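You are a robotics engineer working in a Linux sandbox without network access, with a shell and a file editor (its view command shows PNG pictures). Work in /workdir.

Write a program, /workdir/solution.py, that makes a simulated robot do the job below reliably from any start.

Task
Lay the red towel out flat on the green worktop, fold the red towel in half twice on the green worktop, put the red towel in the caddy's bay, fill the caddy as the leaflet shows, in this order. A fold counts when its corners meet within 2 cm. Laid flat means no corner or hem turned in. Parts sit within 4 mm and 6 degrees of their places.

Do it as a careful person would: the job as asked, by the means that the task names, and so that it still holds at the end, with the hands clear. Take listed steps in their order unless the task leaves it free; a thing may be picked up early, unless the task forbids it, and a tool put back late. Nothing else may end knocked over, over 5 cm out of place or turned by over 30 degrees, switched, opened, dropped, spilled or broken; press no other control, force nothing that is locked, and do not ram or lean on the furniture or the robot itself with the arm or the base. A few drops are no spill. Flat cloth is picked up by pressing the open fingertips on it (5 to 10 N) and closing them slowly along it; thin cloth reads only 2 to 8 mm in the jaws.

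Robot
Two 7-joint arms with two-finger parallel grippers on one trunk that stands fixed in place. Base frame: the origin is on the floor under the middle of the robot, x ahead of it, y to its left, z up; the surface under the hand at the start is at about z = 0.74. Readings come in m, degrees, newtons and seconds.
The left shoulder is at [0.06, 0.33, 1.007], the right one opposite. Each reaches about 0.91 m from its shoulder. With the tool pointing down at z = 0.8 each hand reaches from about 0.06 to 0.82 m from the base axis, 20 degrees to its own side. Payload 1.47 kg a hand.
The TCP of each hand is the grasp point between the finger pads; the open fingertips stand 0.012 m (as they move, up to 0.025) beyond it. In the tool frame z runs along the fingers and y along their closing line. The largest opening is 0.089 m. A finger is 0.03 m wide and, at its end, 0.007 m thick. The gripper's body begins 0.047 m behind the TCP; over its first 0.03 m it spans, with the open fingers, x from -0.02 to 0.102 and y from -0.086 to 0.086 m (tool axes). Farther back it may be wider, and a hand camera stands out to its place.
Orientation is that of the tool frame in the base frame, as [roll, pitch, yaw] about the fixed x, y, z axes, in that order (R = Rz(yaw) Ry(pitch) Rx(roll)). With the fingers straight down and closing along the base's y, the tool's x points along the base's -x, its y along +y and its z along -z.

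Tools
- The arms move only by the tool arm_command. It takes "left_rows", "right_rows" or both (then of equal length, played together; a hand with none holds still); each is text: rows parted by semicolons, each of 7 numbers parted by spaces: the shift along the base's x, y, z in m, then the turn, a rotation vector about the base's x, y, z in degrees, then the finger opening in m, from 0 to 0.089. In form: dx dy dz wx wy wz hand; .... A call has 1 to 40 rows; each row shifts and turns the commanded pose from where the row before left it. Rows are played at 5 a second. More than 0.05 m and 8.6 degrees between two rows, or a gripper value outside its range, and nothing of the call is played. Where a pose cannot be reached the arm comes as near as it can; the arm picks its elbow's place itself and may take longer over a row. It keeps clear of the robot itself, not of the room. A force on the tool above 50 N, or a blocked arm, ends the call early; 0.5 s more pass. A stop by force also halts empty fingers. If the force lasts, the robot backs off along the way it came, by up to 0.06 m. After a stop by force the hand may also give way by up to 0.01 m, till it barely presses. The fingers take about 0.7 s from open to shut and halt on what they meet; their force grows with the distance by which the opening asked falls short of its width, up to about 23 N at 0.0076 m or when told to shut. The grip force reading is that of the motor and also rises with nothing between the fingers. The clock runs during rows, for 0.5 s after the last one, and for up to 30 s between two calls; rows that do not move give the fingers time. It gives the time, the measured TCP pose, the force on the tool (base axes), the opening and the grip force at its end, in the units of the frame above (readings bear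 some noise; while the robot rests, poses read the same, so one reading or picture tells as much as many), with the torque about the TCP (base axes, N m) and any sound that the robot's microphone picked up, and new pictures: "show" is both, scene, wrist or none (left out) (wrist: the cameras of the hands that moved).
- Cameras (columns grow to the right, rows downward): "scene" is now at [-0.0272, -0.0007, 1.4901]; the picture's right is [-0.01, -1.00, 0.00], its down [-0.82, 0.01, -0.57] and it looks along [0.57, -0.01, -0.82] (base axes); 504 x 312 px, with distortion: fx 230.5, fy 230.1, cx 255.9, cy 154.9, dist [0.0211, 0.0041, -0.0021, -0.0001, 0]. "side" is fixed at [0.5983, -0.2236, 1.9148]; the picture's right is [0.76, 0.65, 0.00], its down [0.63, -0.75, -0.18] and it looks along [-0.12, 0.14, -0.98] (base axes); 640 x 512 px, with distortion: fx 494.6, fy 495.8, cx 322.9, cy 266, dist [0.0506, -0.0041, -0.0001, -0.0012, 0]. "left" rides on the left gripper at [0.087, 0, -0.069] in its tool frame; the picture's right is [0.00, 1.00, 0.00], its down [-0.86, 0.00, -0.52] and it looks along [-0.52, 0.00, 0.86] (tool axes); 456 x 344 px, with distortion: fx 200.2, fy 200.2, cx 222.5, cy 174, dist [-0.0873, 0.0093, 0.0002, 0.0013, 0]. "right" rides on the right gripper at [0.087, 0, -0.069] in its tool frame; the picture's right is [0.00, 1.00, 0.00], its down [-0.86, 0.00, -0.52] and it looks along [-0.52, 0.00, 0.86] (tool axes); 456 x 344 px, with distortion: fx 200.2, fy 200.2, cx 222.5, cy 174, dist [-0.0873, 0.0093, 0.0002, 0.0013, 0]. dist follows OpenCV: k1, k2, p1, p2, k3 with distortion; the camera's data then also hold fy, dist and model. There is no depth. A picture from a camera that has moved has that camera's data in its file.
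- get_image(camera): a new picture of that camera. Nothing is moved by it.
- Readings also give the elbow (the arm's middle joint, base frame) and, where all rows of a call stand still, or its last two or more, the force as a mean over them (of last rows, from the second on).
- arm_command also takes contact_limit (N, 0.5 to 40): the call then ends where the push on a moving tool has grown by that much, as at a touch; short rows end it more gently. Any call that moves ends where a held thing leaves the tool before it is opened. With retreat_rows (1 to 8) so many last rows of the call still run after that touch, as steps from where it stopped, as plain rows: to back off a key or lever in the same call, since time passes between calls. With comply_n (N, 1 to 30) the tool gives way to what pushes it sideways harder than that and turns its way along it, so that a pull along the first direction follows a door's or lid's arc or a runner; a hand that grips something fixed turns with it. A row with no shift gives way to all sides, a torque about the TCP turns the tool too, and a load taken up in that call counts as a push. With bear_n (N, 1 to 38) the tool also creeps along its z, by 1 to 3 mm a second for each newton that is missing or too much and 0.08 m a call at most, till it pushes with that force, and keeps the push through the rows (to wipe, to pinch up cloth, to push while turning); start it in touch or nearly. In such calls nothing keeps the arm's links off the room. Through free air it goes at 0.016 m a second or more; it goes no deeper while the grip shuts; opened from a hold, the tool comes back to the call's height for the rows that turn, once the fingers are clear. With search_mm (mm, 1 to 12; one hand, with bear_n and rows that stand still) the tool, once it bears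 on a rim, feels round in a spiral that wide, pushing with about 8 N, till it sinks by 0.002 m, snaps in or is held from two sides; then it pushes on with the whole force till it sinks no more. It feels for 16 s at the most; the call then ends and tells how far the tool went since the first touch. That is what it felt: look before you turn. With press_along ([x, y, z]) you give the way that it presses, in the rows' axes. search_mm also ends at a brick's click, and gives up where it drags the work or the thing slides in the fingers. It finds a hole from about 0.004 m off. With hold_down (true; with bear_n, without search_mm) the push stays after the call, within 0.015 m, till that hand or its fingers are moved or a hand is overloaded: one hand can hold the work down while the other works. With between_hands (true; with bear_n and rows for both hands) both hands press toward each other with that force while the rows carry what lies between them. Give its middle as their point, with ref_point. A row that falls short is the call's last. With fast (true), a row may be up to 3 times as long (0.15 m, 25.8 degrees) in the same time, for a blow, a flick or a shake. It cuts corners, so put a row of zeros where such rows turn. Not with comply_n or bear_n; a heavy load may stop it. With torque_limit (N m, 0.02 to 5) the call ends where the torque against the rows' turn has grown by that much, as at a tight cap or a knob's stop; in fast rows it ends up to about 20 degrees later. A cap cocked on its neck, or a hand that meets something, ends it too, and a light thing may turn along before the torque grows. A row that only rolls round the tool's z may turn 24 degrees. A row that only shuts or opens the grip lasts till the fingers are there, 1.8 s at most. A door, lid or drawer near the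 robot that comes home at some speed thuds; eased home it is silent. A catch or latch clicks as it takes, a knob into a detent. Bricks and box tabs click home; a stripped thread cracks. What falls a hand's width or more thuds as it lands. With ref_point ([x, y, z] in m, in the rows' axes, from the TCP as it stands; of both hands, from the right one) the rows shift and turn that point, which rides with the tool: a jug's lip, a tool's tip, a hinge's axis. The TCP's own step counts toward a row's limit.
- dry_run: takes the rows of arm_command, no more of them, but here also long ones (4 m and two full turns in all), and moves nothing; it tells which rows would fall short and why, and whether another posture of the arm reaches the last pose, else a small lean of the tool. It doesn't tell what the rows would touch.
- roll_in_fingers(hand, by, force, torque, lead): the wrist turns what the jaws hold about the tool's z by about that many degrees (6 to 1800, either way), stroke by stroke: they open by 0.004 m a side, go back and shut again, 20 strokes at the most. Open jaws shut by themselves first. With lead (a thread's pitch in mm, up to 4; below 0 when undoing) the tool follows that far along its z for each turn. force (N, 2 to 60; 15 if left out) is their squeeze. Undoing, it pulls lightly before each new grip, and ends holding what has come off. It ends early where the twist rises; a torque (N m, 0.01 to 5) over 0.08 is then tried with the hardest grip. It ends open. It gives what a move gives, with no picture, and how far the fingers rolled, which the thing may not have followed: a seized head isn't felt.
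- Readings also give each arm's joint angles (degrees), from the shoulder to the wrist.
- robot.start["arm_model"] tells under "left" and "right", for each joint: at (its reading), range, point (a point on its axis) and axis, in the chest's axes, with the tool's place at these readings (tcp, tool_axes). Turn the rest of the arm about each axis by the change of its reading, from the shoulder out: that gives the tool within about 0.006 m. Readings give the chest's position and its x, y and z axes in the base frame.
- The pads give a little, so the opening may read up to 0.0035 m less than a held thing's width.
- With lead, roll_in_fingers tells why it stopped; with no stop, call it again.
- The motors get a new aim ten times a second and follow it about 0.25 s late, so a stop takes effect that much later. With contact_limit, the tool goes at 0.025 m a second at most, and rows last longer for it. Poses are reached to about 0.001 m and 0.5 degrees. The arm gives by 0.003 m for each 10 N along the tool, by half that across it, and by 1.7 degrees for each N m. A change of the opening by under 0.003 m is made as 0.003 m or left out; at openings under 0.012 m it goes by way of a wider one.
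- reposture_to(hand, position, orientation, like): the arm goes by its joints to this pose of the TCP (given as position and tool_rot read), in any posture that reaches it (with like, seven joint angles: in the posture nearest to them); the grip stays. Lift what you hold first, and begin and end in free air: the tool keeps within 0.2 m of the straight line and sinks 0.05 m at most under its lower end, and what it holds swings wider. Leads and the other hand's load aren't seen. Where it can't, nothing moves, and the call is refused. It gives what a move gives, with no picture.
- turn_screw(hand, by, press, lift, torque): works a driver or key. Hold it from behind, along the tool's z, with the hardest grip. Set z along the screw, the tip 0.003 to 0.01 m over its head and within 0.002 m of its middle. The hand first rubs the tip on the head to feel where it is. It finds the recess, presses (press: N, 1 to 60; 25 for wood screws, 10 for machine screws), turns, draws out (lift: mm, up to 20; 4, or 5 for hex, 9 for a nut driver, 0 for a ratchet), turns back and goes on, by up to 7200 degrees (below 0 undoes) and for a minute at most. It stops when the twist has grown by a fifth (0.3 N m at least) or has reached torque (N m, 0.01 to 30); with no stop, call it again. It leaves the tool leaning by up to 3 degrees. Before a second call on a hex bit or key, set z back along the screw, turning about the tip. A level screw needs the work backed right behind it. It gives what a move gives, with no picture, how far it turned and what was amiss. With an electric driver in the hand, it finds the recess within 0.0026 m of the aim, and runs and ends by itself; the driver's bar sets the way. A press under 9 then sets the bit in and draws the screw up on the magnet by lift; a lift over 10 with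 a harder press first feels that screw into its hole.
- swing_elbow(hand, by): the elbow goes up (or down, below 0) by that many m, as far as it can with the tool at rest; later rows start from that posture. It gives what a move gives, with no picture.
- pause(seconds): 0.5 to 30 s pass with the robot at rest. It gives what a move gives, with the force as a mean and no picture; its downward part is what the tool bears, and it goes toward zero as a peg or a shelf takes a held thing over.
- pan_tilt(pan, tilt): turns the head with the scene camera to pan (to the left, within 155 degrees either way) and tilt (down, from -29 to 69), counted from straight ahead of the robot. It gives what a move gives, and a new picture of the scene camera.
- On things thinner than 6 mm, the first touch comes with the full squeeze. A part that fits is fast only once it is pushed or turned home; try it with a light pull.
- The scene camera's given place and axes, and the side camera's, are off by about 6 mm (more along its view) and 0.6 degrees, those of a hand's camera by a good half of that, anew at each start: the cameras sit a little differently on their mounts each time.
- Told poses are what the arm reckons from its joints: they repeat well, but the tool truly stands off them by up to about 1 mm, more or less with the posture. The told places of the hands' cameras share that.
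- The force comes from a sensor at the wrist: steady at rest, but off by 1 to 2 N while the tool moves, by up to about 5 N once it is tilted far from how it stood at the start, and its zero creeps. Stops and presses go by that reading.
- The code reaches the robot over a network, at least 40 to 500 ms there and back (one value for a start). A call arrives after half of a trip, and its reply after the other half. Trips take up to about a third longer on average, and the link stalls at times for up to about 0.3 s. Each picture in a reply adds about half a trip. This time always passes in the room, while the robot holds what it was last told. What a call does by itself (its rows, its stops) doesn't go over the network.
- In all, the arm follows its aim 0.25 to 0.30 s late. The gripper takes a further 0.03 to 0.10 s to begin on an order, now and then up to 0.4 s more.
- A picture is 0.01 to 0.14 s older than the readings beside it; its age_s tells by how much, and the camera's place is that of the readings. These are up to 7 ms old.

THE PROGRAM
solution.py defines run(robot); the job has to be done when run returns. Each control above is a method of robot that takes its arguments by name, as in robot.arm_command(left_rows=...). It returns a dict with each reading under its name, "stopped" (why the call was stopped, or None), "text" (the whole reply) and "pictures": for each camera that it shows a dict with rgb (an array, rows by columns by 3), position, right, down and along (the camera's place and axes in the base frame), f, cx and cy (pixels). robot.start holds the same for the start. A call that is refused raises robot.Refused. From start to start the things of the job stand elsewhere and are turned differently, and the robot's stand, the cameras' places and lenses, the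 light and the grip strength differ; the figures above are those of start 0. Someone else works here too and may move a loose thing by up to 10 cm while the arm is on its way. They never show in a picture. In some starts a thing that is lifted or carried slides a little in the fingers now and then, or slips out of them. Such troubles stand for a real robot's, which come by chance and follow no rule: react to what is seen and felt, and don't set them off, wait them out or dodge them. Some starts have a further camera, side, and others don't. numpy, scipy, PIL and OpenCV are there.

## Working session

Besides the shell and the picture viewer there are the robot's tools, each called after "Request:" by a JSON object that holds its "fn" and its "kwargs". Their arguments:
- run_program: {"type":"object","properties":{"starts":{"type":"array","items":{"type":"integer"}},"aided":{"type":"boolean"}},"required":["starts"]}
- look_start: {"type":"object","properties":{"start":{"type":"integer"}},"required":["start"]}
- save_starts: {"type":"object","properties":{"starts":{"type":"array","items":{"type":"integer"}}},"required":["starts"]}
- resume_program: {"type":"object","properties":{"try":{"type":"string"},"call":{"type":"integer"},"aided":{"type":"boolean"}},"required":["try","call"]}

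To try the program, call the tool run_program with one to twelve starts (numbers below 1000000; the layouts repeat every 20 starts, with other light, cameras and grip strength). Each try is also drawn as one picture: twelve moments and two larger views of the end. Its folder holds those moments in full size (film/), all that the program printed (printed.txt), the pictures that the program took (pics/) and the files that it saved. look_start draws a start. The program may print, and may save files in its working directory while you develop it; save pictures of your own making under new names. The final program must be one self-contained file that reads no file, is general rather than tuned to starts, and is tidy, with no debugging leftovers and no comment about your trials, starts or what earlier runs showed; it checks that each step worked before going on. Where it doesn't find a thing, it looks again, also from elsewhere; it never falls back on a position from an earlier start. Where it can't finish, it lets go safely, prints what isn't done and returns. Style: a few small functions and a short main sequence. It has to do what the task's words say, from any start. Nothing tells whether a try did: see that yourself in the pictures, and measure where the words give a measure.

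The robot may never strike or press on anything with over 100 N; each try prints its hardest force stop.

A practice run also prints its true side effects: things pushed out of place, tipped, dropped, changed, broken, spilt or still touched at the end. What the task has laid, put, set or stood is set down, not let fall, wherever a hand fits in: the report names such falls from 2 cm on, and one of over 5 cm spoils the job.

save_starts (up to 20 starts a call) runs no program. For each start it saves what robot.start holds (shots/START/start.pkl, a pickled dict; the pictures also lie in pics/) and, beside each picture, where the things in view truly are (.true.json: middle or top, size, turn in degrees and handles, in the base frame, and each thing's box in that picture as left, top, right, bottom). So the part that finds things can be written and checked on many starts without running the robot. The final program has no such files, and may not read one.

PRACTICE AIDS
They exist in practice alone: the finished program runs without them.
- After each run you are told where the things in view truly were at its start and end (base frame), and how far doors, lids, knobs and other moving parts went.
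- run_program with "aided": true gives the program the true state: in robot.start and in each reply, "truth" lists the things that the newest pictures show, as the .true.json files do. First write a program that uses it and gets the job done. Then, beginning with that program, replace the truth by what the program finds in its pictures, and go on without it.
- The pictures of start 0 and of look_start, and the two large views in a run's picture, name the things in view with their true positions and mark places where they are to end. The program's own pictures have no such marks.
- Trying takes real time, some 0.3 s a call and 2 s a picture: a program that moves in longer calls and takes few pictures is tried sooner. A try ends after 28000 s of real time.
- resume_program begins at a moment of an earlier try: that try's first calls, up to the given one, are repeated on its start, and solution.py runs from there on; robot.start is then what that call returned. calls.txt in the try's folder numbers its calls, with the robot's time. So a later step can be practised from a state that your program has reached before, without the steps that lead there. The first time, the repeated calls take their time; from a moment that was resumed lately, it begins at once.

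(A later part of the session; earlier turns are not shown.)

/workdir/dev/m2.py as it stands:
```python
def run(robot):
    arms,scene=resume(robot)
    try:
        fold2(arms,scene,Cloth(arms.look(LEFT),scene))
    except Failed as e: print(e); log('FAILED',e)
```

View /workdir/view/a.png

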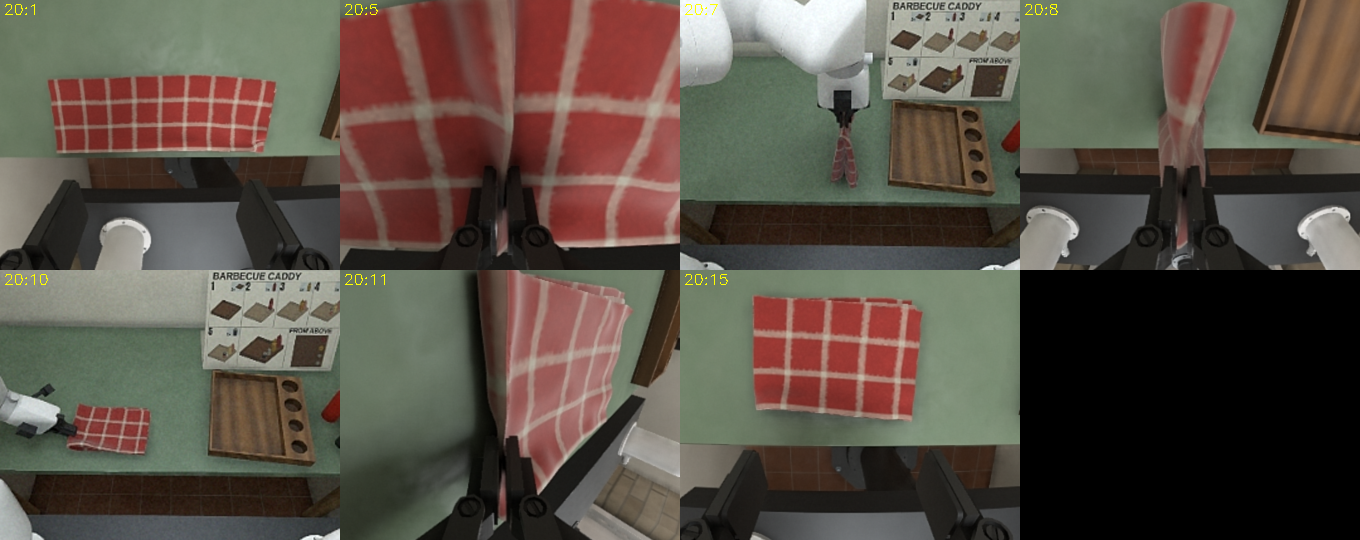

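```bash
cd /workdir; ls; wc -l src/*.py dev/zf.py dev/x10.py dev/m2.py
```

```text
__pycache__
dev
pics
runs
shots
solution.py
src
start0
view
  182 src/a_base.py
  118 src/b_view.py
   75 src/c_room.py
  120 src/d_items.py
  109 src/e_scene.py
  104 src/f_cloth.py
  230 src/g_towel.py
  165 src/h_fill.py
   46 dev/zf.py
   27 dev/x10.py
    5 dev/m2.py
 1181 total
```

```bash
cd /workdir; cat src/a_base.py src/b_view.py
```

```text
"""Lay a towel flat, fold it twice, stow it in the caddy's bay and fill the caddy's holes.

A hand's pose is the array [x, y, z, heading, lean x, lean y, opening]: the heading is the
bearing from the TCP to the hand's camera, the lean is how far the fingers point off the vertical.
"""
import os, pickle, time  #DEV
from collections import namedtuple
from itertools import chain

import cv2
import numpy as np
from scipy import ndimage, optimize
from scipy.spatial.transform import Rotation

LEFT, RIGHT = "left", "right"
SHOULDER = {LEFT: np.array([0.06, 0.33, 1.007]), RIGHT: np.array([0.06, -0.33, 1.007])}
OPEN = 0.089
TABLE = 0.74
UP = np.array([0.0, 0.0, 1.0])
np.set_printoptions(precision=3, suppress=True, linewidth=200)  #DEV
def log(*a):  #DEV
    with open('log.txt', 'a') as f: print(*a, file=f)  #DEV


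class Failed(Exception):
    """A step did not work out."""


# ---------------------------------------------------------------- geometry

def unit(degrees):
    return np.array([np.cos(np.radians(degrees)), np.sin(np.radians(degrees))])


def bearing(vector):
    return np.degrees(np.arctan2(vector[1], vector[0]))


def wrap(degrees, period=360.0):
    return (degrees + period / 2) % period - period / 2


def length(vector):
    return np.linalg.norm(vector, axis=-1)


def turned(points, degrees):
    return np.asarray(points) @ np.array([unit(degrees), unit(degrees + 90)])


def pose(xy, z, heading, opening, lean=(0, 0)):
    return np.array([xy[0], xy[1], z, heading, lean[0], lean[1], opening], float)


def changed(old, shift=(0, 0, 0), z=None, heading=None, lean=None, opening=None):
    new = old.copy()
    new[:len(shift)] += shift
    for index, value in ((2, z), (3, heading), (slice(4, 6), lean), (6, opening)):
        if value is not None:
            new[index] = value
    return new


def attitude(p):
    return Rotation.from_rotvec([p[5], -p[4], 0], degrees=True) * Rotation.from_euler("xz", [180, p[3]], degrees=True)


def azimuth(hand, xy):
    return bearing(np.asarray(xy)[:2] - SHOULDER[hand][:2])


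def wrist(hand, p):
    """Where a pose puts the wrist, counted from the shoulder."""
    outward = np.append(unit(azimuth(hand, p)), 0)
    along = attitude(p).apply(UP)
    across = outward - along * (outward @ along)
    return p[:3] - 0.247 * along - 0.076 * across / length(across) - SHOULDER[hand]


def wrist_out(hand, p):
    return wrist(hand, p)[:2] @ unit(azimuth(hand, p))


def reachable(hand, p):
    """Whether the wrist is within reach and off the shoulder's vertical."""
    return wrist_out(hand, p) > 0.12 and 0.16 < length(wrist(hand, p)) < 0.635


def in_reach(hand, p, toward=None):
    """The pose, leant as little as makes it reachable: along a bearing, or else to or from the shoulder."""
    way = unit(azimuth(hand, p) if toward is None else toward)
    leant = (changed(p, lean=p[4:6] + extra * way) for extra in sorted(range(-60, 61), key=abs))
    return next((q for q in leant if reachable(hand, q)), p)


def turnable(hand, xy, heading):
    """The heading nearest to the wanted one that the wrist's last joint allows at this place."""
    return azimuth(hand, xy) + np.clip(wrap(heading - azimuth(hand, xy)), -165, 165)


# ---------------------------------------------------------------- arms

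class Arms:
    """Moves the hands through poses and takes their pictures."""

    def __init__(self, robot):
        self.robot = robot
        self.state = robot.start
        self.opening = {LEFT: OPEN, RIGHT: OPEN}
        self.camera_shift = {LEFT: np.zeros(3), RIGHT: np.zeros(3)}
        self.n = 0; self.things = {}  #DEV
        for h in self.opening:  #DEV
            self.opening[h] = 0.0 if self.state[h + '_finger_force'] > 8 or self.state[h + '_grip_width'] < 0.009 else min(OPEN, self.state[h + '_grip_width'])  #DEV

    def at(self, hand):
        turn = Rotation.from_euler("xyz", self.state[hand + "_tool_rot"], degrees=True)
        along = turn.apply([0, 0, 1])
        lean = unit(bearing(along)) * np.degrees(np.arccos(np.clip(-along[2], -1, 1)))
        heading = bearing((Rotation.from_rotvec([-lean[1], lean[0], 0], degrees=True) * turn).apply([1, 0, 0]))
        place = self.state[hand + "_position"]
        wound = azimuth(hand, place) + self.state[hand + "_joint angles"][6] * (1 if hand == LEFT else -1)
        return pose(place, place[2], wound + wrap(heading - wound), self.opening[hand], lean)

    def width(self, hand):
        return self.state[hand + "_grip_width"]

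    def move(self, paths, step=0.045, rest=0, **options):
        """Go through each hand's list of poses, leg by leg together; tells whether the hands fell short."""
        paths = {hand: np.vstack([self.at(hand), path]) for hand, path in paths.items()}
        rows = {hand: [] for hand in paths}
        for leg in range(len(next(iter(paths.values()))) - 1):
            spans = [path[leg + 1] - path[leg] for path in paths.values()]
            count = max(max(length(s[:3]) / step, (abs(s[3]) + length(s[4:6])) / 8, 1) for s in spans)
            for hand, path in paths.items():
                poses = np.linspace(path[leg], path[leg + 1], int(np.ceil(count)) + 1)
                rows[hand] += [[*(b[:3] - a[:3]), *(attitude(b) * attitude(a).inv()).as_rotvec(degrees=True), b[6]]
                               for a, b in zip(poses, poses[1:])]
        self.play({hand: r + [[0] * 6 + r[-1][6:]] * rest for hand, r in rows.items()}, **options)
        return bool(self.state["stopped"]) or any(length(self.at(hand)[:3] - path[-1, :3]) > 0.012 for hand, path in paths.items())

    def play(self, rows, **options):
        """Play rows in calls that each turn the hands by a limited angle, since the elbows swing along."""
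        rows = {hand: np.array(r, float) for hand, r in rows.items()}
        while len(next(iter(rows.values()))):
            count = min(40, *(np.sum(np.cumsum(abs(r[:, 5])) < 95) for r in rows.values()))
            for hand in rows:
                self.mind_elbow(hand)
            texts = {hand + "_rows": ";".join(" ".join(f"{v:.5f}" for v in row) for row in r[:count]) for hand, r in rows.items()}
            t0 = self.state['time_s']  #DEV
            self.state = self.robot.arm_command(**texts, **options)
            self.opening.update({hand: r[:count][-1, 6] for hand, r in rows.items()})
            self.n += 1; s = self.state  #DEV
            short = [l[:130] for l in s['text'].split('\n') if 'out of reach' in l or 'sound' in l or 'clear of' in l or 'first touch' in l]  #DEV
            log(f"#{self.n} t={s['time_s']:.1f} ({s['time_s']-t0:.1f})", *[f"{h[0].upper()} {self.at(h)[:3]} {self.at(h)[3:6].round().astype(int)} F{s[h+'_force']} w{s[h+'_grip_width']} j{np.round(s[h+'_joint angles']).astype(int)}" for h in rows], (s['stopped'] or '')[:110], *short)  #DEV
            for t in s.get('truth') or []:  #DEV
                if t['name'] == 'red towel' and getattr(self, 'trace', 0): log('   T', np.round(np.array(t['own_corners']) * 1000).astype(int).tolist())  #DEV
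            if self.state["stopped"]:
                return
            rows = {hand: r[count:] for hand, r in rows.items()}

    def mind_elbow(self, hand):
        """Raise an elbow that has swung aside, where it might meet a wall."""
        reach = wrist(hand, self.at(hand))
        elbow = self.state[hand + "_elbow"] - SHOULDER[hand]
        aside = elbow[:2] @ unit(bearing(reach) + 90)
        if abs(aside) > 0.02 + 0.35 * length(np.cross(elbow, reach)) / length(reach):
            self.state = self.robot.swing_elbow(hand=hand, by=0.3)
            self.n += 1; log(f"#{self.n} t={self.state['time_s']:.1f} swing", hand, elbow, self.state[hand + '_elbow'] - SHOULDER[hand], self.state['stopped'])  #DEV

    def unwind(self, hand, p):
        """Go by the joints to a pose, with the elbow up and the wrist in the middle of its range."""
        swing = azimuth(hand, p) * (-1 if hand == LEFT else 1)
        self.state = self.robot.reposture_to(hand=hand, position=list(p[:3]), like=[swing, -30, 0, 135, 0, 60, swing],
                                             orientation=list(attitude(p).as_euler("xyz", degrees=True)))
        self.n += 1; log(f"#{self.n} t={self.state['time_s']:.1f} reposture", hand, self.state[hand + '_joint angles'], self.state['stopped'])  #DEV

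    def look(self, hand):
        reply = self.robot.get_image(camera=hand)
        self.n += 1; self.things.update({t['name']: t for t in reply.get('truth') or []})  #DEV
        pickle.dump({'pic': reply['pictures'][hand], 'truth': dict(self.things), 'at': self.at(hand), 'hand': hand, 'shift': self.camera_shift[hand], 'width': self.width(hand)}, open(f'p{self.n:03d}.pkl', 'wb'))  #DEV
        t = self.things.get('red towel'); log(f'#{self.n} look', hand, *([np.round(np.array(t['own_corners']) * 1000).astype(int).tolist(), t['lies_open']] if t else []))  #DEV
        return View(reply["pictures"][hand], self.camera_shift[hand], self.width(hand))


# ---------------------------------------------------------------- pictures

MOUNT = np.array([0.0868, 0.0, -0.07])
CAMERA_AXES = np.array([[0, 1, 0], [-0.856, 0, -0.517], [-0.517, 0, 0.856]])


class View:
    """A hand camera's picture, with colours told against the worktop's green."""

    def __init__(self, picture, shift, opening):
        self.picture = picture
        self.tool_axes = CAMERA_AXES.T @ np.array([picture["right"], picture["down"], picture["along"]])
        self.eye = picture["position"] + shift @ self.tool_axes
        rgb = cv2.GaussianBlur(picture["rgb"].astype(np.float32), (0, 0), 0.7) + 3
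        tones = np.log(np.dstack([rgb[..., 0] / rgb[..., 1], rgb[..., 2] / rgb[..., 1], rgb.mean(-1)]))
        green = (abs(tones[..., 0] + tones[..., 1] + 0.38) < 0.13) & (abs(tones[..., 1] + 0.26) < 0.18) & (tones[..., 2] > 3.5)
        worktop = np.median(tones[green], axis=0) if green.sum() > 500 else np.array([-0.1, -0.26, 4.8], np.float32)
        self.tones = tones - worktop
        self.clear = np.ones(green.shape, np.uint8)
        self.clear[199:] = 0
        if opening > 0.085:
            self.clear[:300, 165:280] = 1

    def pixels(self, points):
        p = self.picture
        rays = np.asarray(points, float) - self.eye
        depth = np.maximum(rays @ p["along"], 1e-6)
        x, y = rays @ p["right"] / depth, rays @ p["down"] / depth
        k1, k2, p1, p2, k3 = p["dist"]
        r2 = np.minimum(x * x + y * y, 4)
        radial = 1 + r2 * (k1 + r2 * (k2 + r2 * k3))
        columns = p["f"] * (x * radial + 2 * p1 * x * y + p2 * (r2 + 2 * x * x)) + p["cx"]
        rows = p["fy"] * (y * radial + p1 * (r2 + 2 * y * y) + 2 * p2 * x * y) + p["cy"]
        return np.array([rows, columns])



class Plan:
    """A view redrawn as a map of a level plane; what the camera does not see is NaN."""

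    def __init__(self, view, low, high, z=TABLE, step=0.001):
        self.low, self.z, self.step, self.eye = np.array(low), z, step, view.eye
        self.xy = grid(low, high, step)
        rows, columns = view.pixels(np.dstack([self.xy, np.full(self.xy.shape[:2], z)])).astype(np.float32)
        tones = cv2.remap(view.tones, columns, rows, cv2.INTER_LINEAR)
        self.seen = cv2.remap(view.clear, columns, rows, cv2.INTER_NEAREST) > 0
        tones[~self.seen] = np.nan
        self.red, self.blue, self.light = np.moveaxis(tones, -1, 0)

    def cells(self, xy):
        return (np.asarray(xy) - self.low) / self.step

    def sample(self, layer, xy):
        return ndimage.map_coordinates(layer, np.moveaxis(self.cells(xy), -1, 0), order=1, cval=np.nan, output=float)

    def shadow(self, points):
        """Where points in space are seen on the plane."""
        return self.eye[:2] + (points[:, :2] - self.eye[:2]) * (self.eye[2] - self.z) / (self.eye[2] - points[:, 2:])


def grid(low, high, step):
    return np.stack(np.meshgrid(np.arange(low[0], high[0], step), np.arange(low[1], high[1], step), indexing="ij"), -1)


def circle(radius, count=24):
    return radius * unit(np.linspace(0, 360, count, endpoint=False)).T


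def box(half_x, half_y):
    return np.array([[1, 1], [-1, 1], [-1, -1], [1, -1], [1, 1]]) * [half_x, half_y]


def ramp(values, zero, one):
    return np.clip((values - zero) / (one - zero), 0, 1)


def blobs(mask, least):
    """The connected parts of a mask that have at least so many cells, the largest first."""
    labels, _ = ndimage.label(mask)
    sizes = np.bincount(labels.ravel())[1:]
    return [labels == index + 1 for index in np.argsort(-sizes) if sizes[index] >= least]


def outline(corners, count):
    return np.concatenate([np.linspace(a, b, count + 2)[1:-1] for a, b in zip(corners, corners[1:])])


def climb(score, start, steps):
    """The parameters near the start that give the highest score."""
    simplex = np.vstack([np.zeros(len(start)), np.eye(len(start))])
    found = optimize.minimize(lambda v: -score(start + v * steps), simplex[0], method="Nelder-Mead",
                              options={"initial_simplex": simplex, "xatol": 0.02, "fatol": 1e-3})
    return start + found.x * steps


def finger_edges(opening, margin):
    """Points round the silhouette of both open fingertips, in the tool frame."""
    front, back, tip = 0.016 + margin, 0.0132 + margin, 0.0097 + margin
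    inner, outer = opening / 2 - margin, opening / 2 + 0.0075 + margin
    edge = outline(np.array([[front, outer, -0.004], [front, outer, tip], [front, inner, tip],
                             [-back, inner, tip], [-back, inner, -0.008]]), 8)
    return np.vstack([edge, edge * [1, -1, 1]])


def camera_shift(view, opening):
    """How far the camera sits from its told place, from where it sees the fingertips, and how clearly it does."""
    def contrast(shift, margin):
        inside, outside = (view.pixels(view.eye + (finger_edges(opening, m) - MOUNT - shift) @ view.tool_axes)
                           for m in (-margin, margin))
        return np.mean(ndimage.map_coordinates(shade, outside, order=1) - ndimage.map_coordinates(shade, inside, order=1))

    shade = np.exp(view.tones[..., 2])
    shift = np.zeros(3)
    for margin in (0.005, 0.002, 0.0007):
        shift = climb(lambda s: contrast(s, margin), shift, margin)
    return shift, contrast(shift, 0.002)
```

```bash
cd /workdir; cat src/f_cloth.py src/g_towel.py
```

```text
# ---------------------------------------------------------------- seeing the towel

TOWEL_LENGTH, TOWEL_WIDTH, STRIPE_PITCH = 0.45, 0.30, 0.05
Tip = namedtuple("Tip", "xy inward angle blunt bent askew")


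class Cloth:
    """The towel's outline on the worktop, as a view shows it, with a point each millimetre."""

    def __init__(self, view, scene):
        room = scene.room
        self.plan = plan = Plan(view, (room.front - 0.06, free_from(scene) - 0.2), (room.front + 0.57, room.left), TABLE + 0.002)
        off_caddy = (abs(turned(plan.xy - scene.caddy[:2], -scene.caddy[2])) > CADDY_HALF + 0.012).any(-1)
        off_leaflet = (plan.xy[..., 0] < room.leaflet_foot - 0.015) | (plan.xy[..., 1] > room.leaflet_left + 0.03)
        cover = np.exp(plan.light - worktop_nearby(plan, plan.light)) * (plan.red + 1.5 * plan.blue)
        red = ((cover > 0.37) | (plan.red > 0.6)) & ndimage.binary_dilation(plan.red > 0.6, iterations=13)
        red &= off_caddy & off_leaflet & (plan.xy[..., 0] > room.front + 0.004)
        patches = blobs(ndimage.binary_opening(ndimage.binary_closing(red, iterations=2), iterations=2), 1500)
        if not patches:
            raise Failed("the towel was not found")
        self.mask = ndimage.binary_fill_holes(patches[0])
        self.middle, self.area = plan.xy[self.mask].mean(0), self.mask.sum() * plan.step ** 2
        cells = max(cv2.findContours(np.uint8(self.mask), cv2.RETR_EXTERNAL, cv2.CHAIN_APPROX_NONE)[0], key=len)[:, 0, ::-1]
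        self.edge = evenly(ndimage.gaussian_filter1d(plan.low + cells * plan.step, 1.5, axis=0, mode="wrap"))
        self.visible = plan.sample(ndimage.binary_erosion(plan.seen, iterations=5) * 1.0, self.edge) > 0.5

    def tips(self):
        """The pointed places of the outline."""
        before, after = (np.roll(self.edge, k, axis=0) - self.edge for k in (25, -25))
        opening = (bearing(before.T) - bearing(after.T)) % 360
        sharpest = (opening == ndimage.minimum_filter1d(opening, 45, mode="wrap")) & (opening < 140)
        in_view = ndimage.minimum_filter1d(self.visible, 51, mode="wrap")
        return [self.tip_at(index) for index in np.flatnonzero(sharpest & in_view)]

    def tip_at(self, index):
        sides = [self.edge.take(index + way * np.arange(8, 45), axis=0, mode="wrap") for way in (-1, 1)]
        middles = [side.mean(0) for side in sides]
        ways = [np.linalg.svd(side - m)[2][0] for side, m in zip(sides, middles)]
        ways = [way * np.sign(way @ (m - self.edge[index])) for way, m in zip(ways, middles)]
        bent = max(np.std((side - m) @ turned(way, 90)) for side, m, way in zip(sides, middles, ways))
        meeting = middles[0] + ways[0] * np.linalg.lstsq(np.array([ways[0], -ways[1]]).T, middles[1] - middles[0], rcond=None)[0][0]
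        near = self.edge.take(index + np.arange(-20, 21), axis=0, mode="wrap")
        angle = (bearing(ways[0]) - bearing(ways[1])) % 360
        inward = bearing(ways[1]) + angle / 2
        xy = near[(near @ unit(inward)).argmin()]
        return Tip(xy, inward, angle, length(near - meeting).min(), bent, self.askew(xy + 0.04 * unit(inward), inward + 45))

    def askew(self, xy, heading):
        """How little the stripes round a place run along and across a heading, from 0 to 2."""
        near = ndimage.binary_erosion(self.mask & self.plan.seen, iterations=4) & (length(self.plan.xy - xy) < 0.045)
        along, across = np.gradient(self.plan.red)
        slope = (along + 1j * across)[near] * np.exp(-1j * np.radians(heading))
        return 1 - np.sum(abs(slope) ** 2 * np.cos(4 * np.angle(slope))) / (np.sum(abs(slope) ** 2) + 1e-9)

    def frame(self, heading):
        """The bearing, near this one, of a side of the rectangle round the outline, and the outline along and across it."""
        heading += wrap(cv2.minAreaRect(np.float32(self.edge * 1000))[2] - heading, 90)
        return heading, turned(self.edge - self.middle, -heading)

    def thread(self, heading):
        """A map of the distance along the weave in about this direction, read from the stripes that cross it."""
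        plain = (self.plan.xy - self.middle) @ unit(heading)
        inner = ndimage.binary_erosion(self.mask, iterations=3) & self.plan.seen
        wave = np.where(inner, self.plan.red - self.plan.red[inner].mean(), 0) * np.exp(-2j * np.pi * plain / STRIPE_PITCH)
        wave = ndimage.gaussian_filter(wave, 22)
        return plain + np.angle(wave / wave[inner].mean()) * STRIPE_PITCH / (2 * np.pi)

    def sides(self, heading):
        """For the outline's two sides that face against and along a heading: their points and their places on the weave."""
        heading, local = self.frame(heading)
        low, high = local.min(0), local.max(0)
        between = (local[:, 1] > low[1] + 0.035) & (local[:, 1] < high[1] - 0.035)
        sides = [self.edge[between & (way * local[:, 0] > 0)] for way in (-1, 1)]
        thread = self.thread(heading)
        return sides, [self.plan.sample(thread, side) for side in sides], thread

    def is_flat(self):
        """Whether the outline follows a rectangle of the weave all round, and that has the towel's full size."""
        if not self.visible.all() or self.area < 0.9 * TOWEL_LENGTH * TOWEL_WIDTH:
            return False
        (_, xs, across), (_, ys, along) = self.sides(0), self.sides(90)
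        low = np.array([np.percentile(places[0], 25) for places in (xs, ys)])
        high = np.array([np.percentile(places[1], 75) for places in (xs, ys)])
        full = outline((low + high) / 2 + box(*(high - low) / 2), 100)
        shown = np.stack([self.plan.sample(thread, self.edge) for thread in (across, along)], -1)
        log('flat', round(length(full[:, None] - shown).min(1).max() * 1000, 1), high - low)  #DEV
        return length(full[:, None] - shown).min(1).max() < 0.0075 and (high - low > [TOWEL_WIDTH - 0.017, TOWEL_LENGTH - 0.017]).all()

    def halving_line(self, heading, insets, bias):
        """The ends, so far inside the outline, of the thread in about this direction that halves the cloth."""
        _, ends, thread = self.sides(heading + 90)
        half = np.mean([np.median(end) for end in ends]) + bias
        heading = self.frame(heading)[0]
        inside = [side + way * inset * unit(heading) for side, way, inset in zip(self.sides(heading)[0], (1, -1), insets)]
        return np.array([side[np.argsort(abs(self.plan.sample(thread, side) - half))[:15]].mean(0) for side in inside])


def evenly(loop):
    """A closed line with its points a millimetre apart."""
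    loop = np.vstack([loop, loop[:1]])
    along = np.append(0, np.cumsum(length(np.diff(loop, axis=0))))
    return np.stack([np.interp(np.arange(0, along[-1], 0.001), along, values) for values in loop.T], -1)


# ---------------------------------------------------------------- pinching cloth

TOUCH = TABLE + 0.029
SIDE = {LEFT: 1, RIGHT: -1}


def work_corner(scene):
    """The near right corner of the place where the towel is worked on."""
    return np.array([max(scene.room.front + 0.03, 0.27), free_from(scene) + 0.035])


def stand_aside(arms, scene):
    """Take the right hand, low down, out from under the left arm and out of its view."""
    travel(arms, RIGHT, pose((max(scene.room.front + 0.1, 0.35), free_from(scene) - 0.12), 0.87, 0, OPEN), 0.87)


def slide_fingers(arms, shifts, openings, force):
    """Go through openings with the fingertips pressed on the cloth, while each hand drifts by its shift."""
    shares = np.diff([openings[0]] + openings) / (openings[-1] - openings[0])
    sway = {hand: 0.0006 * unit(arms.at(hand)[3]) for hand in shifts}
    arms.play({hand: [[*(shift * share + sway[hand] * (-1) ** n), 0, 0, 0, 0, opening]
                      for n, (opening, share) in enumerate(zip(openings, shares))] for hand, shift in shifts.items()}, bear_n=force)


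def pinch(arms, grips, shifts, force=7):
    """Set the open fingertips on the cloth and close them along it."""
    arms.move({hand: [changed(grip, (0, 0, 0.025)), grip] for hand, grip in grips.items()})
    wide = next(iter(grips.values()))[6]
    slide_fingers(arms, shifts, [wide, *np.arange(wide, 0.0125, -0.007), 0, 0], force)


def smooth_out(arms, shifts, wide):
    """Open the fingers on the cloth so that they wipe the pinched ridge flat, and lift them off."""
    slide_fingers(arms, shifts, [0, 0, 0.013, *np.linspace(0.02, wide, int(wide / 0.009) + 1)], 3.5)
    arms.move({hand: [changed(arms.at(hand), (0, 0, 0.06))] for hand in shifts}, step=0.03)


def stroke(arms, scene, hand, points, headings):
    """The poses that take the shut fingertips through these points and turn them so, with the hand best placed."""
    def cost(poses):
        if not all(wrist_allows(hand, p) and reachable(hand, p) for p in poses):
            return np.inf
        tight = max(0.03 - min(clearance(scene, p) for p in poses), 0)
        return 50 * tight + abs(poses[0][3] - arms.at(hand)[3]) / 300 + max(abs(p[3] - azimuth(hand, p)) for p in poses) / 200

    choices = [[over_tips(in_reach(hand, pose(xy, TOUCH + 0.005, heading + turn, 0))) for xy, heading in zip(points, headings)]
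               for turn in range(-360, 361, 90)]
    return min(choices, key=cost)


def drag(arms, strokes):
    """Press the fingertips on the cloth at each hand's first pose and draw it along through the others."""
    for hand, poses in strokes.items():
        travel(arms, hand, changed(poses[0], z=0.81), 0.85)
    arms.move({hand: poses[:1] for hand, poses in strokes.items()}, 0.02)
    arms.move({hand: poses[:1] * 3 + poses for hand, poses in strokes.items()}, 0.018, bear_n=5)
    arms.move({hand: [changed(arms.at(hand), (0, 0, 0.06))] for hand in strokes}, 0.03)


def has_cloth(arms, hand):
    return arms.opening[hand] == 0 and arms.width(hand) > 0.0013


def over_tips(p):
    """The pose moved so that its shut fingertips come where its TCP was."""
    return changed(p, -0.02 * attitude(p).apply(UP)[:2])


def holding(hand, xy, z, heading):
    """The pose whose shut fingertips are over this place; on the worktop they stay level with each other."""
    return over_tips(in_reach(hand, pose(xy, z, heading, 0), heading if z < TOUCH + 0.01 else None))


def carry(arms, paths, step=0.035, rest=0):
    if arms.move(paths, step, rest) or not all(has_cloth(arms, hand) for hand in paths):
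        raise Failed("the towel slipped")


def look_at_towel(arms, scene, hand, spot, height):
    """The towel's outline, from over this spot or else from higher up over the whole free worktop."""
    for xy, up in ((spot, height), (work_corner(scene) + [0.15, 0.25], 0.55), (work_corner(scene) + [0.15, -0.1], 0.55)):
        try:
            return Cloth(look_from(arms, hand, xy, up), scene)
        except Failed as failure:
            missing = failure
    raise missing


def survey_towel(arms, scene):
    return look_at_towel(arms, scene, LEFT, work_corner(scene) + [0.18, 0.27], 0.5)


def let_towel_go(arms, scene):
    """Lower whatever the hands still hold onto the free worktop, and open them."""
    aloft = [hand for hand in SIDE if has_cloth(arms, hand) and arms.at(hand)[2] > TOUCH + 0.03]
    if aloft:
        middle = np.mean([arms.at(hand)[:2] for hand in aloft], axis=0)
        corner = work_corner(scene)
        shift = np.array([corner[0] + 0.15, max(middle[1], corner[1] + 0.06)]) - middle
        arms.move({hand: [holding(hand, arms.at(hand)[:2] + shift, z, arms.at(hand)[3]) for z in (arms.at(hand)[2], TOUCH + 0.02)]
                   for hand in aloft}, 0.03)
    arms.move({hand: [changed(arms.at(hand), opening=0.055)] for hand in SIDE}, rest=2)
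    arms.move({hand: [changed(arms.at(hand), (0, 0, up))] for hand, up in ((LEFT, 0.1), (RIGHT, 0.05))})


# ---------------------------------------------------------------- laying the towel flat

def flaw(tip):
    """How unlike a flat corner of the towel a tip of the outline is."""
    return abs(tip.angle - 92) / 50 + 100 * tip.bent + 30 * tip.blunt + 2 * max(tip.askew - 0.38, 0)


def tug(arms, scene, cloth, goal, inward):
    """Draw the towel to a goal by the tip that points most that way; the worktop's friction rolls its folds out."""
    rim = [Tip(xy, bearing(cloth.middle - xy), 180, 0.02, 0.01, 1) for xy in cloth.edge[cloth.visible][::30]]
    for tip in sorted(cloth.tips() + rim, key=lambda tip: flaw(tip) + abs(wrap(bearing(cloth.middle - tip.xy) - inward)) / 30):
        start = tip.xy + 0.03 * unit(tip.inward)
        turn = np.clip(wrap(inward + wrap(bearing(tip.xy - goal) - inward) / 3 - tip.inward), -80, 80)
        poses = stroke(arms, scene, LEFT, [start, goal], [tip.inward, tip.inward + turn])
        if start[0] > scene.room.front + 0.015 and length(poses[0][4:6]) < 35 and clearance(scene, poses[0]) > 0.005:
            log('draw', round(flaw(tip), 2), tip)  #DEV
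            return drag(arms, {LEFT: poses})
    raise Failed("the towel lies out of reach")


def bring_in(arms, scene, cloth):
    """Draw the open towel by the middle of its right side to where both hands reach it."""
    heading = cloth.frame(90)[0]
    start = cloth.sides(90)[0][0].mean(0) + 0.03 * unit(heading)
    goal = work_corner(scene) + [TOWEL_WIDTH / 2 + 0.01, 0.03]
    drag(arms, {LEFT: stroke(arms, scene, LEFT, [start, goal], [heading, 90])})


def lay_flat(arms, scene):
    """Tug the towel toward each corner of the free worktop in turn till it lies flat; gives its outline."""
    room = scene.room
    near, far = max(room.front + 0.07, 0.27), min(room.front + 0.4, 0.71)
    right = free_from(scene) + 0.04
    left = min(room.left - 0.1, right + 0.62)
    there_and_back = [(((near, right), 55), ((far, left), -125)), (((far, right + 0.02), 125), ((near, left), -55))]
    stand_aside(arms, scene)
    cloth = survey_towel(arms, scene)
    for goals in there_and_back * 4:
        for goal, inward in goals:
            tug(arms, scene, cloth, np.array(goal), inward)
            cloth = survey_towel(arms, scene)
        if cloth.is_flat():
            bring_in(arms, scene, cloth)
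            cloth = survey_towel(arms, scene)
            log('laid')  #DEV
            if cloth.is_flat():
                return cloth
    raise Failed("the towel did not come to lie flat")


# ---------------------------------------------------------------- folding

def on_line(middle, z, heading, span):
    """The poses of both hands on the ends of a line, cameras facing apart."""
    ends = {hand: middle + side * unit(heading) * span / 2 for hand, side in SIDE.items()}
    return {hand: holding(hand, end, z, turnable(hand, end, heading + 90 - SIDE[hand] * 90)) for hand, end in ends.items()}


def pinch_line(arms, ends, opening):
    """Pinch a ridge along the line from the right hand's end to the left hand's."""
    grips = on_line(ends.mean(0), TOUCH + 0.002, bearing(ends[1] - ends[0]), length(ends[1] - ends[0]))
    grips = {hand: changed(grip, opening=opening) for hand, grip in grips.items()}
    for hand, z in ((LEFT, 0.92), (RIGHT, 0.83)):
        travel(arms, hand, changed(grips[hand], z=z), 0.86)
    for aside in (0, 0.005, -0.005):
        pinch(arms, {hand: changed(grip, aside * unit(grip[3] + 90)) for hand, grip in grips.items()}, dict.fromkeys(grips, np.zeros(2)))
        grips = {hand: grip for hand, grip in grips.items() if not 0.0013 < arms.width(hand) < (0.0095 if opening > 0.06 else 0.02)}
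        if not grips:
            return
        smooth_out(arms, dict.fromkeys(grips, np.zeros(2)), opening)
    raise Failed("the fold line could not be pinched")


def fold(arms, ends, opening, hang_at, heading, half):
    """Lift the towel by the line that halves it, so that the halves hang together, and draw them out on the worktop."""
    pinch_line(arms, ends, opening)
    span, way = length(ends[1] - ends[0]), unit(heading + 90)
    path = (0, half + 0.006), (0.015, half - 0.015), (half + 0.02, 0.021), (half + 0.055, 0.003)
    legs = [on_line(ends.mean(0), 0.83, bearing(ends[1] - ends[0]), span)]
    legs += [on_line(hang_at + way * ahead, TOUCH + up, heading, span) for ahead, up in path]
    carry(arms, {hand: [leg[hand] for leg in legs[:2]] for hand in SIDE}, 0.03, 3)
    SNAP(arms)  #DEV
    carry(arms, {hand: [leg[hand] for leg in legs[2:]] for hand in SIDE}, 0.025)
    arms.move({hand: [changed(legs[-1][hand], way * 0.3 * opening, opening=0.6 * opening)] for hand in SIDE}, 0.006, 1)
    arms.move({hand: [changed(arms.at(hand), way * 0.01, z=z)] for hand, z in ((LEFT, 0.92), (RIGHT, 0.85))}, 0.025)


def fold_twice(arms, scene, flat, opening, bias):
    """Fold the flat towel across its length and then across its width; gives the outline of the stack."""
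    corner = work_corner(scene)
    fold(arms, flat.halving_line(0, (0.016, 0.016), 0), 0.05, corner + [0.19, -0.01], 5, TOWEL_LENGTH / 2)
    stand_aside(arms, scene)
    doubled = look_at_towel(arms, scene, LEFT, corner + [0.18, 0.17], 0.45)
    log('doubled')  #DEV
    hang_at = (min(scene.room.front + 0.43, 0.68), corner[1] + 0.15)
    fold(arms, doubled.halving_line(90, (0.022, 0.016), bias), opening, hang_at, 90, TOWEL_WIDTH / 2)
    park(arms, LEFT)
    return look_at_towel(arms, scene, RIGHT, hang_at - np.array([0.14, 0]), 0.3)


# ---------------------------------------------------------------- stowing

def stow(arms, scene, stack):
    """Take the stack by the end with its corners and draw it into the bay, in over the caddy's rim."""
    heading, local = stack.frame(0)
    corner = stack.middle + turned([np.percentile(local[:, 0], 90), np.percentile(local[:, 1], 8)], heading)
    grip = pose(corner + turned([-0.018 - 0.044, 0.02], heading), TOUCH + 0.005, heading - 90, 0.088)
    travel(arms, RIGHT, changed(grip, z=0.84), 0.86)
    pinch(arms, {RIGHT: grip}, {RIGHT: 0.044 * unit(heading)}, 10)
    SNAP(arms)  #DEV
    way = -45 + wrap(scene.caddy[2] + 90 + 45, 180)
    here = arms.at(RIGHT)

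    def over_bay(ahead, z, lean):
        return in_reach(RIGHT, pose(on_caddy(scene.caddy, BAY) + turned([ahead, 0.035], way), z, way, 0, lean * unit(way)), way)

    lifted = [in_reach(RIGHT, changed(here, ahead * unit(here[3]), z=z, lean=lean * unit(here[3])), here[3])
              for ahead, z, lean in ((0, 0.82, 0), (0.05, 1.0, 20))]
    carry(arms, {RIGHT: lifted + [over_bay(-0.1, 1.03, 30)]}, 0.03, 2)
    SNAP(arms)  #DEV
    carry(arms, {RIGHT: [over_bay(-0.1, 0.95, 30), over_bay(-0.01, 0.85, 25), over_bay(0.06, 0.8, 20), over_bay(0.085, 0.783, 15)]}, 0.02)
    SNAP(arms)  #DEV
    smooth_out(arms, {RIGHT: -0.044 * unit(way + 90)}, 0.088)
```

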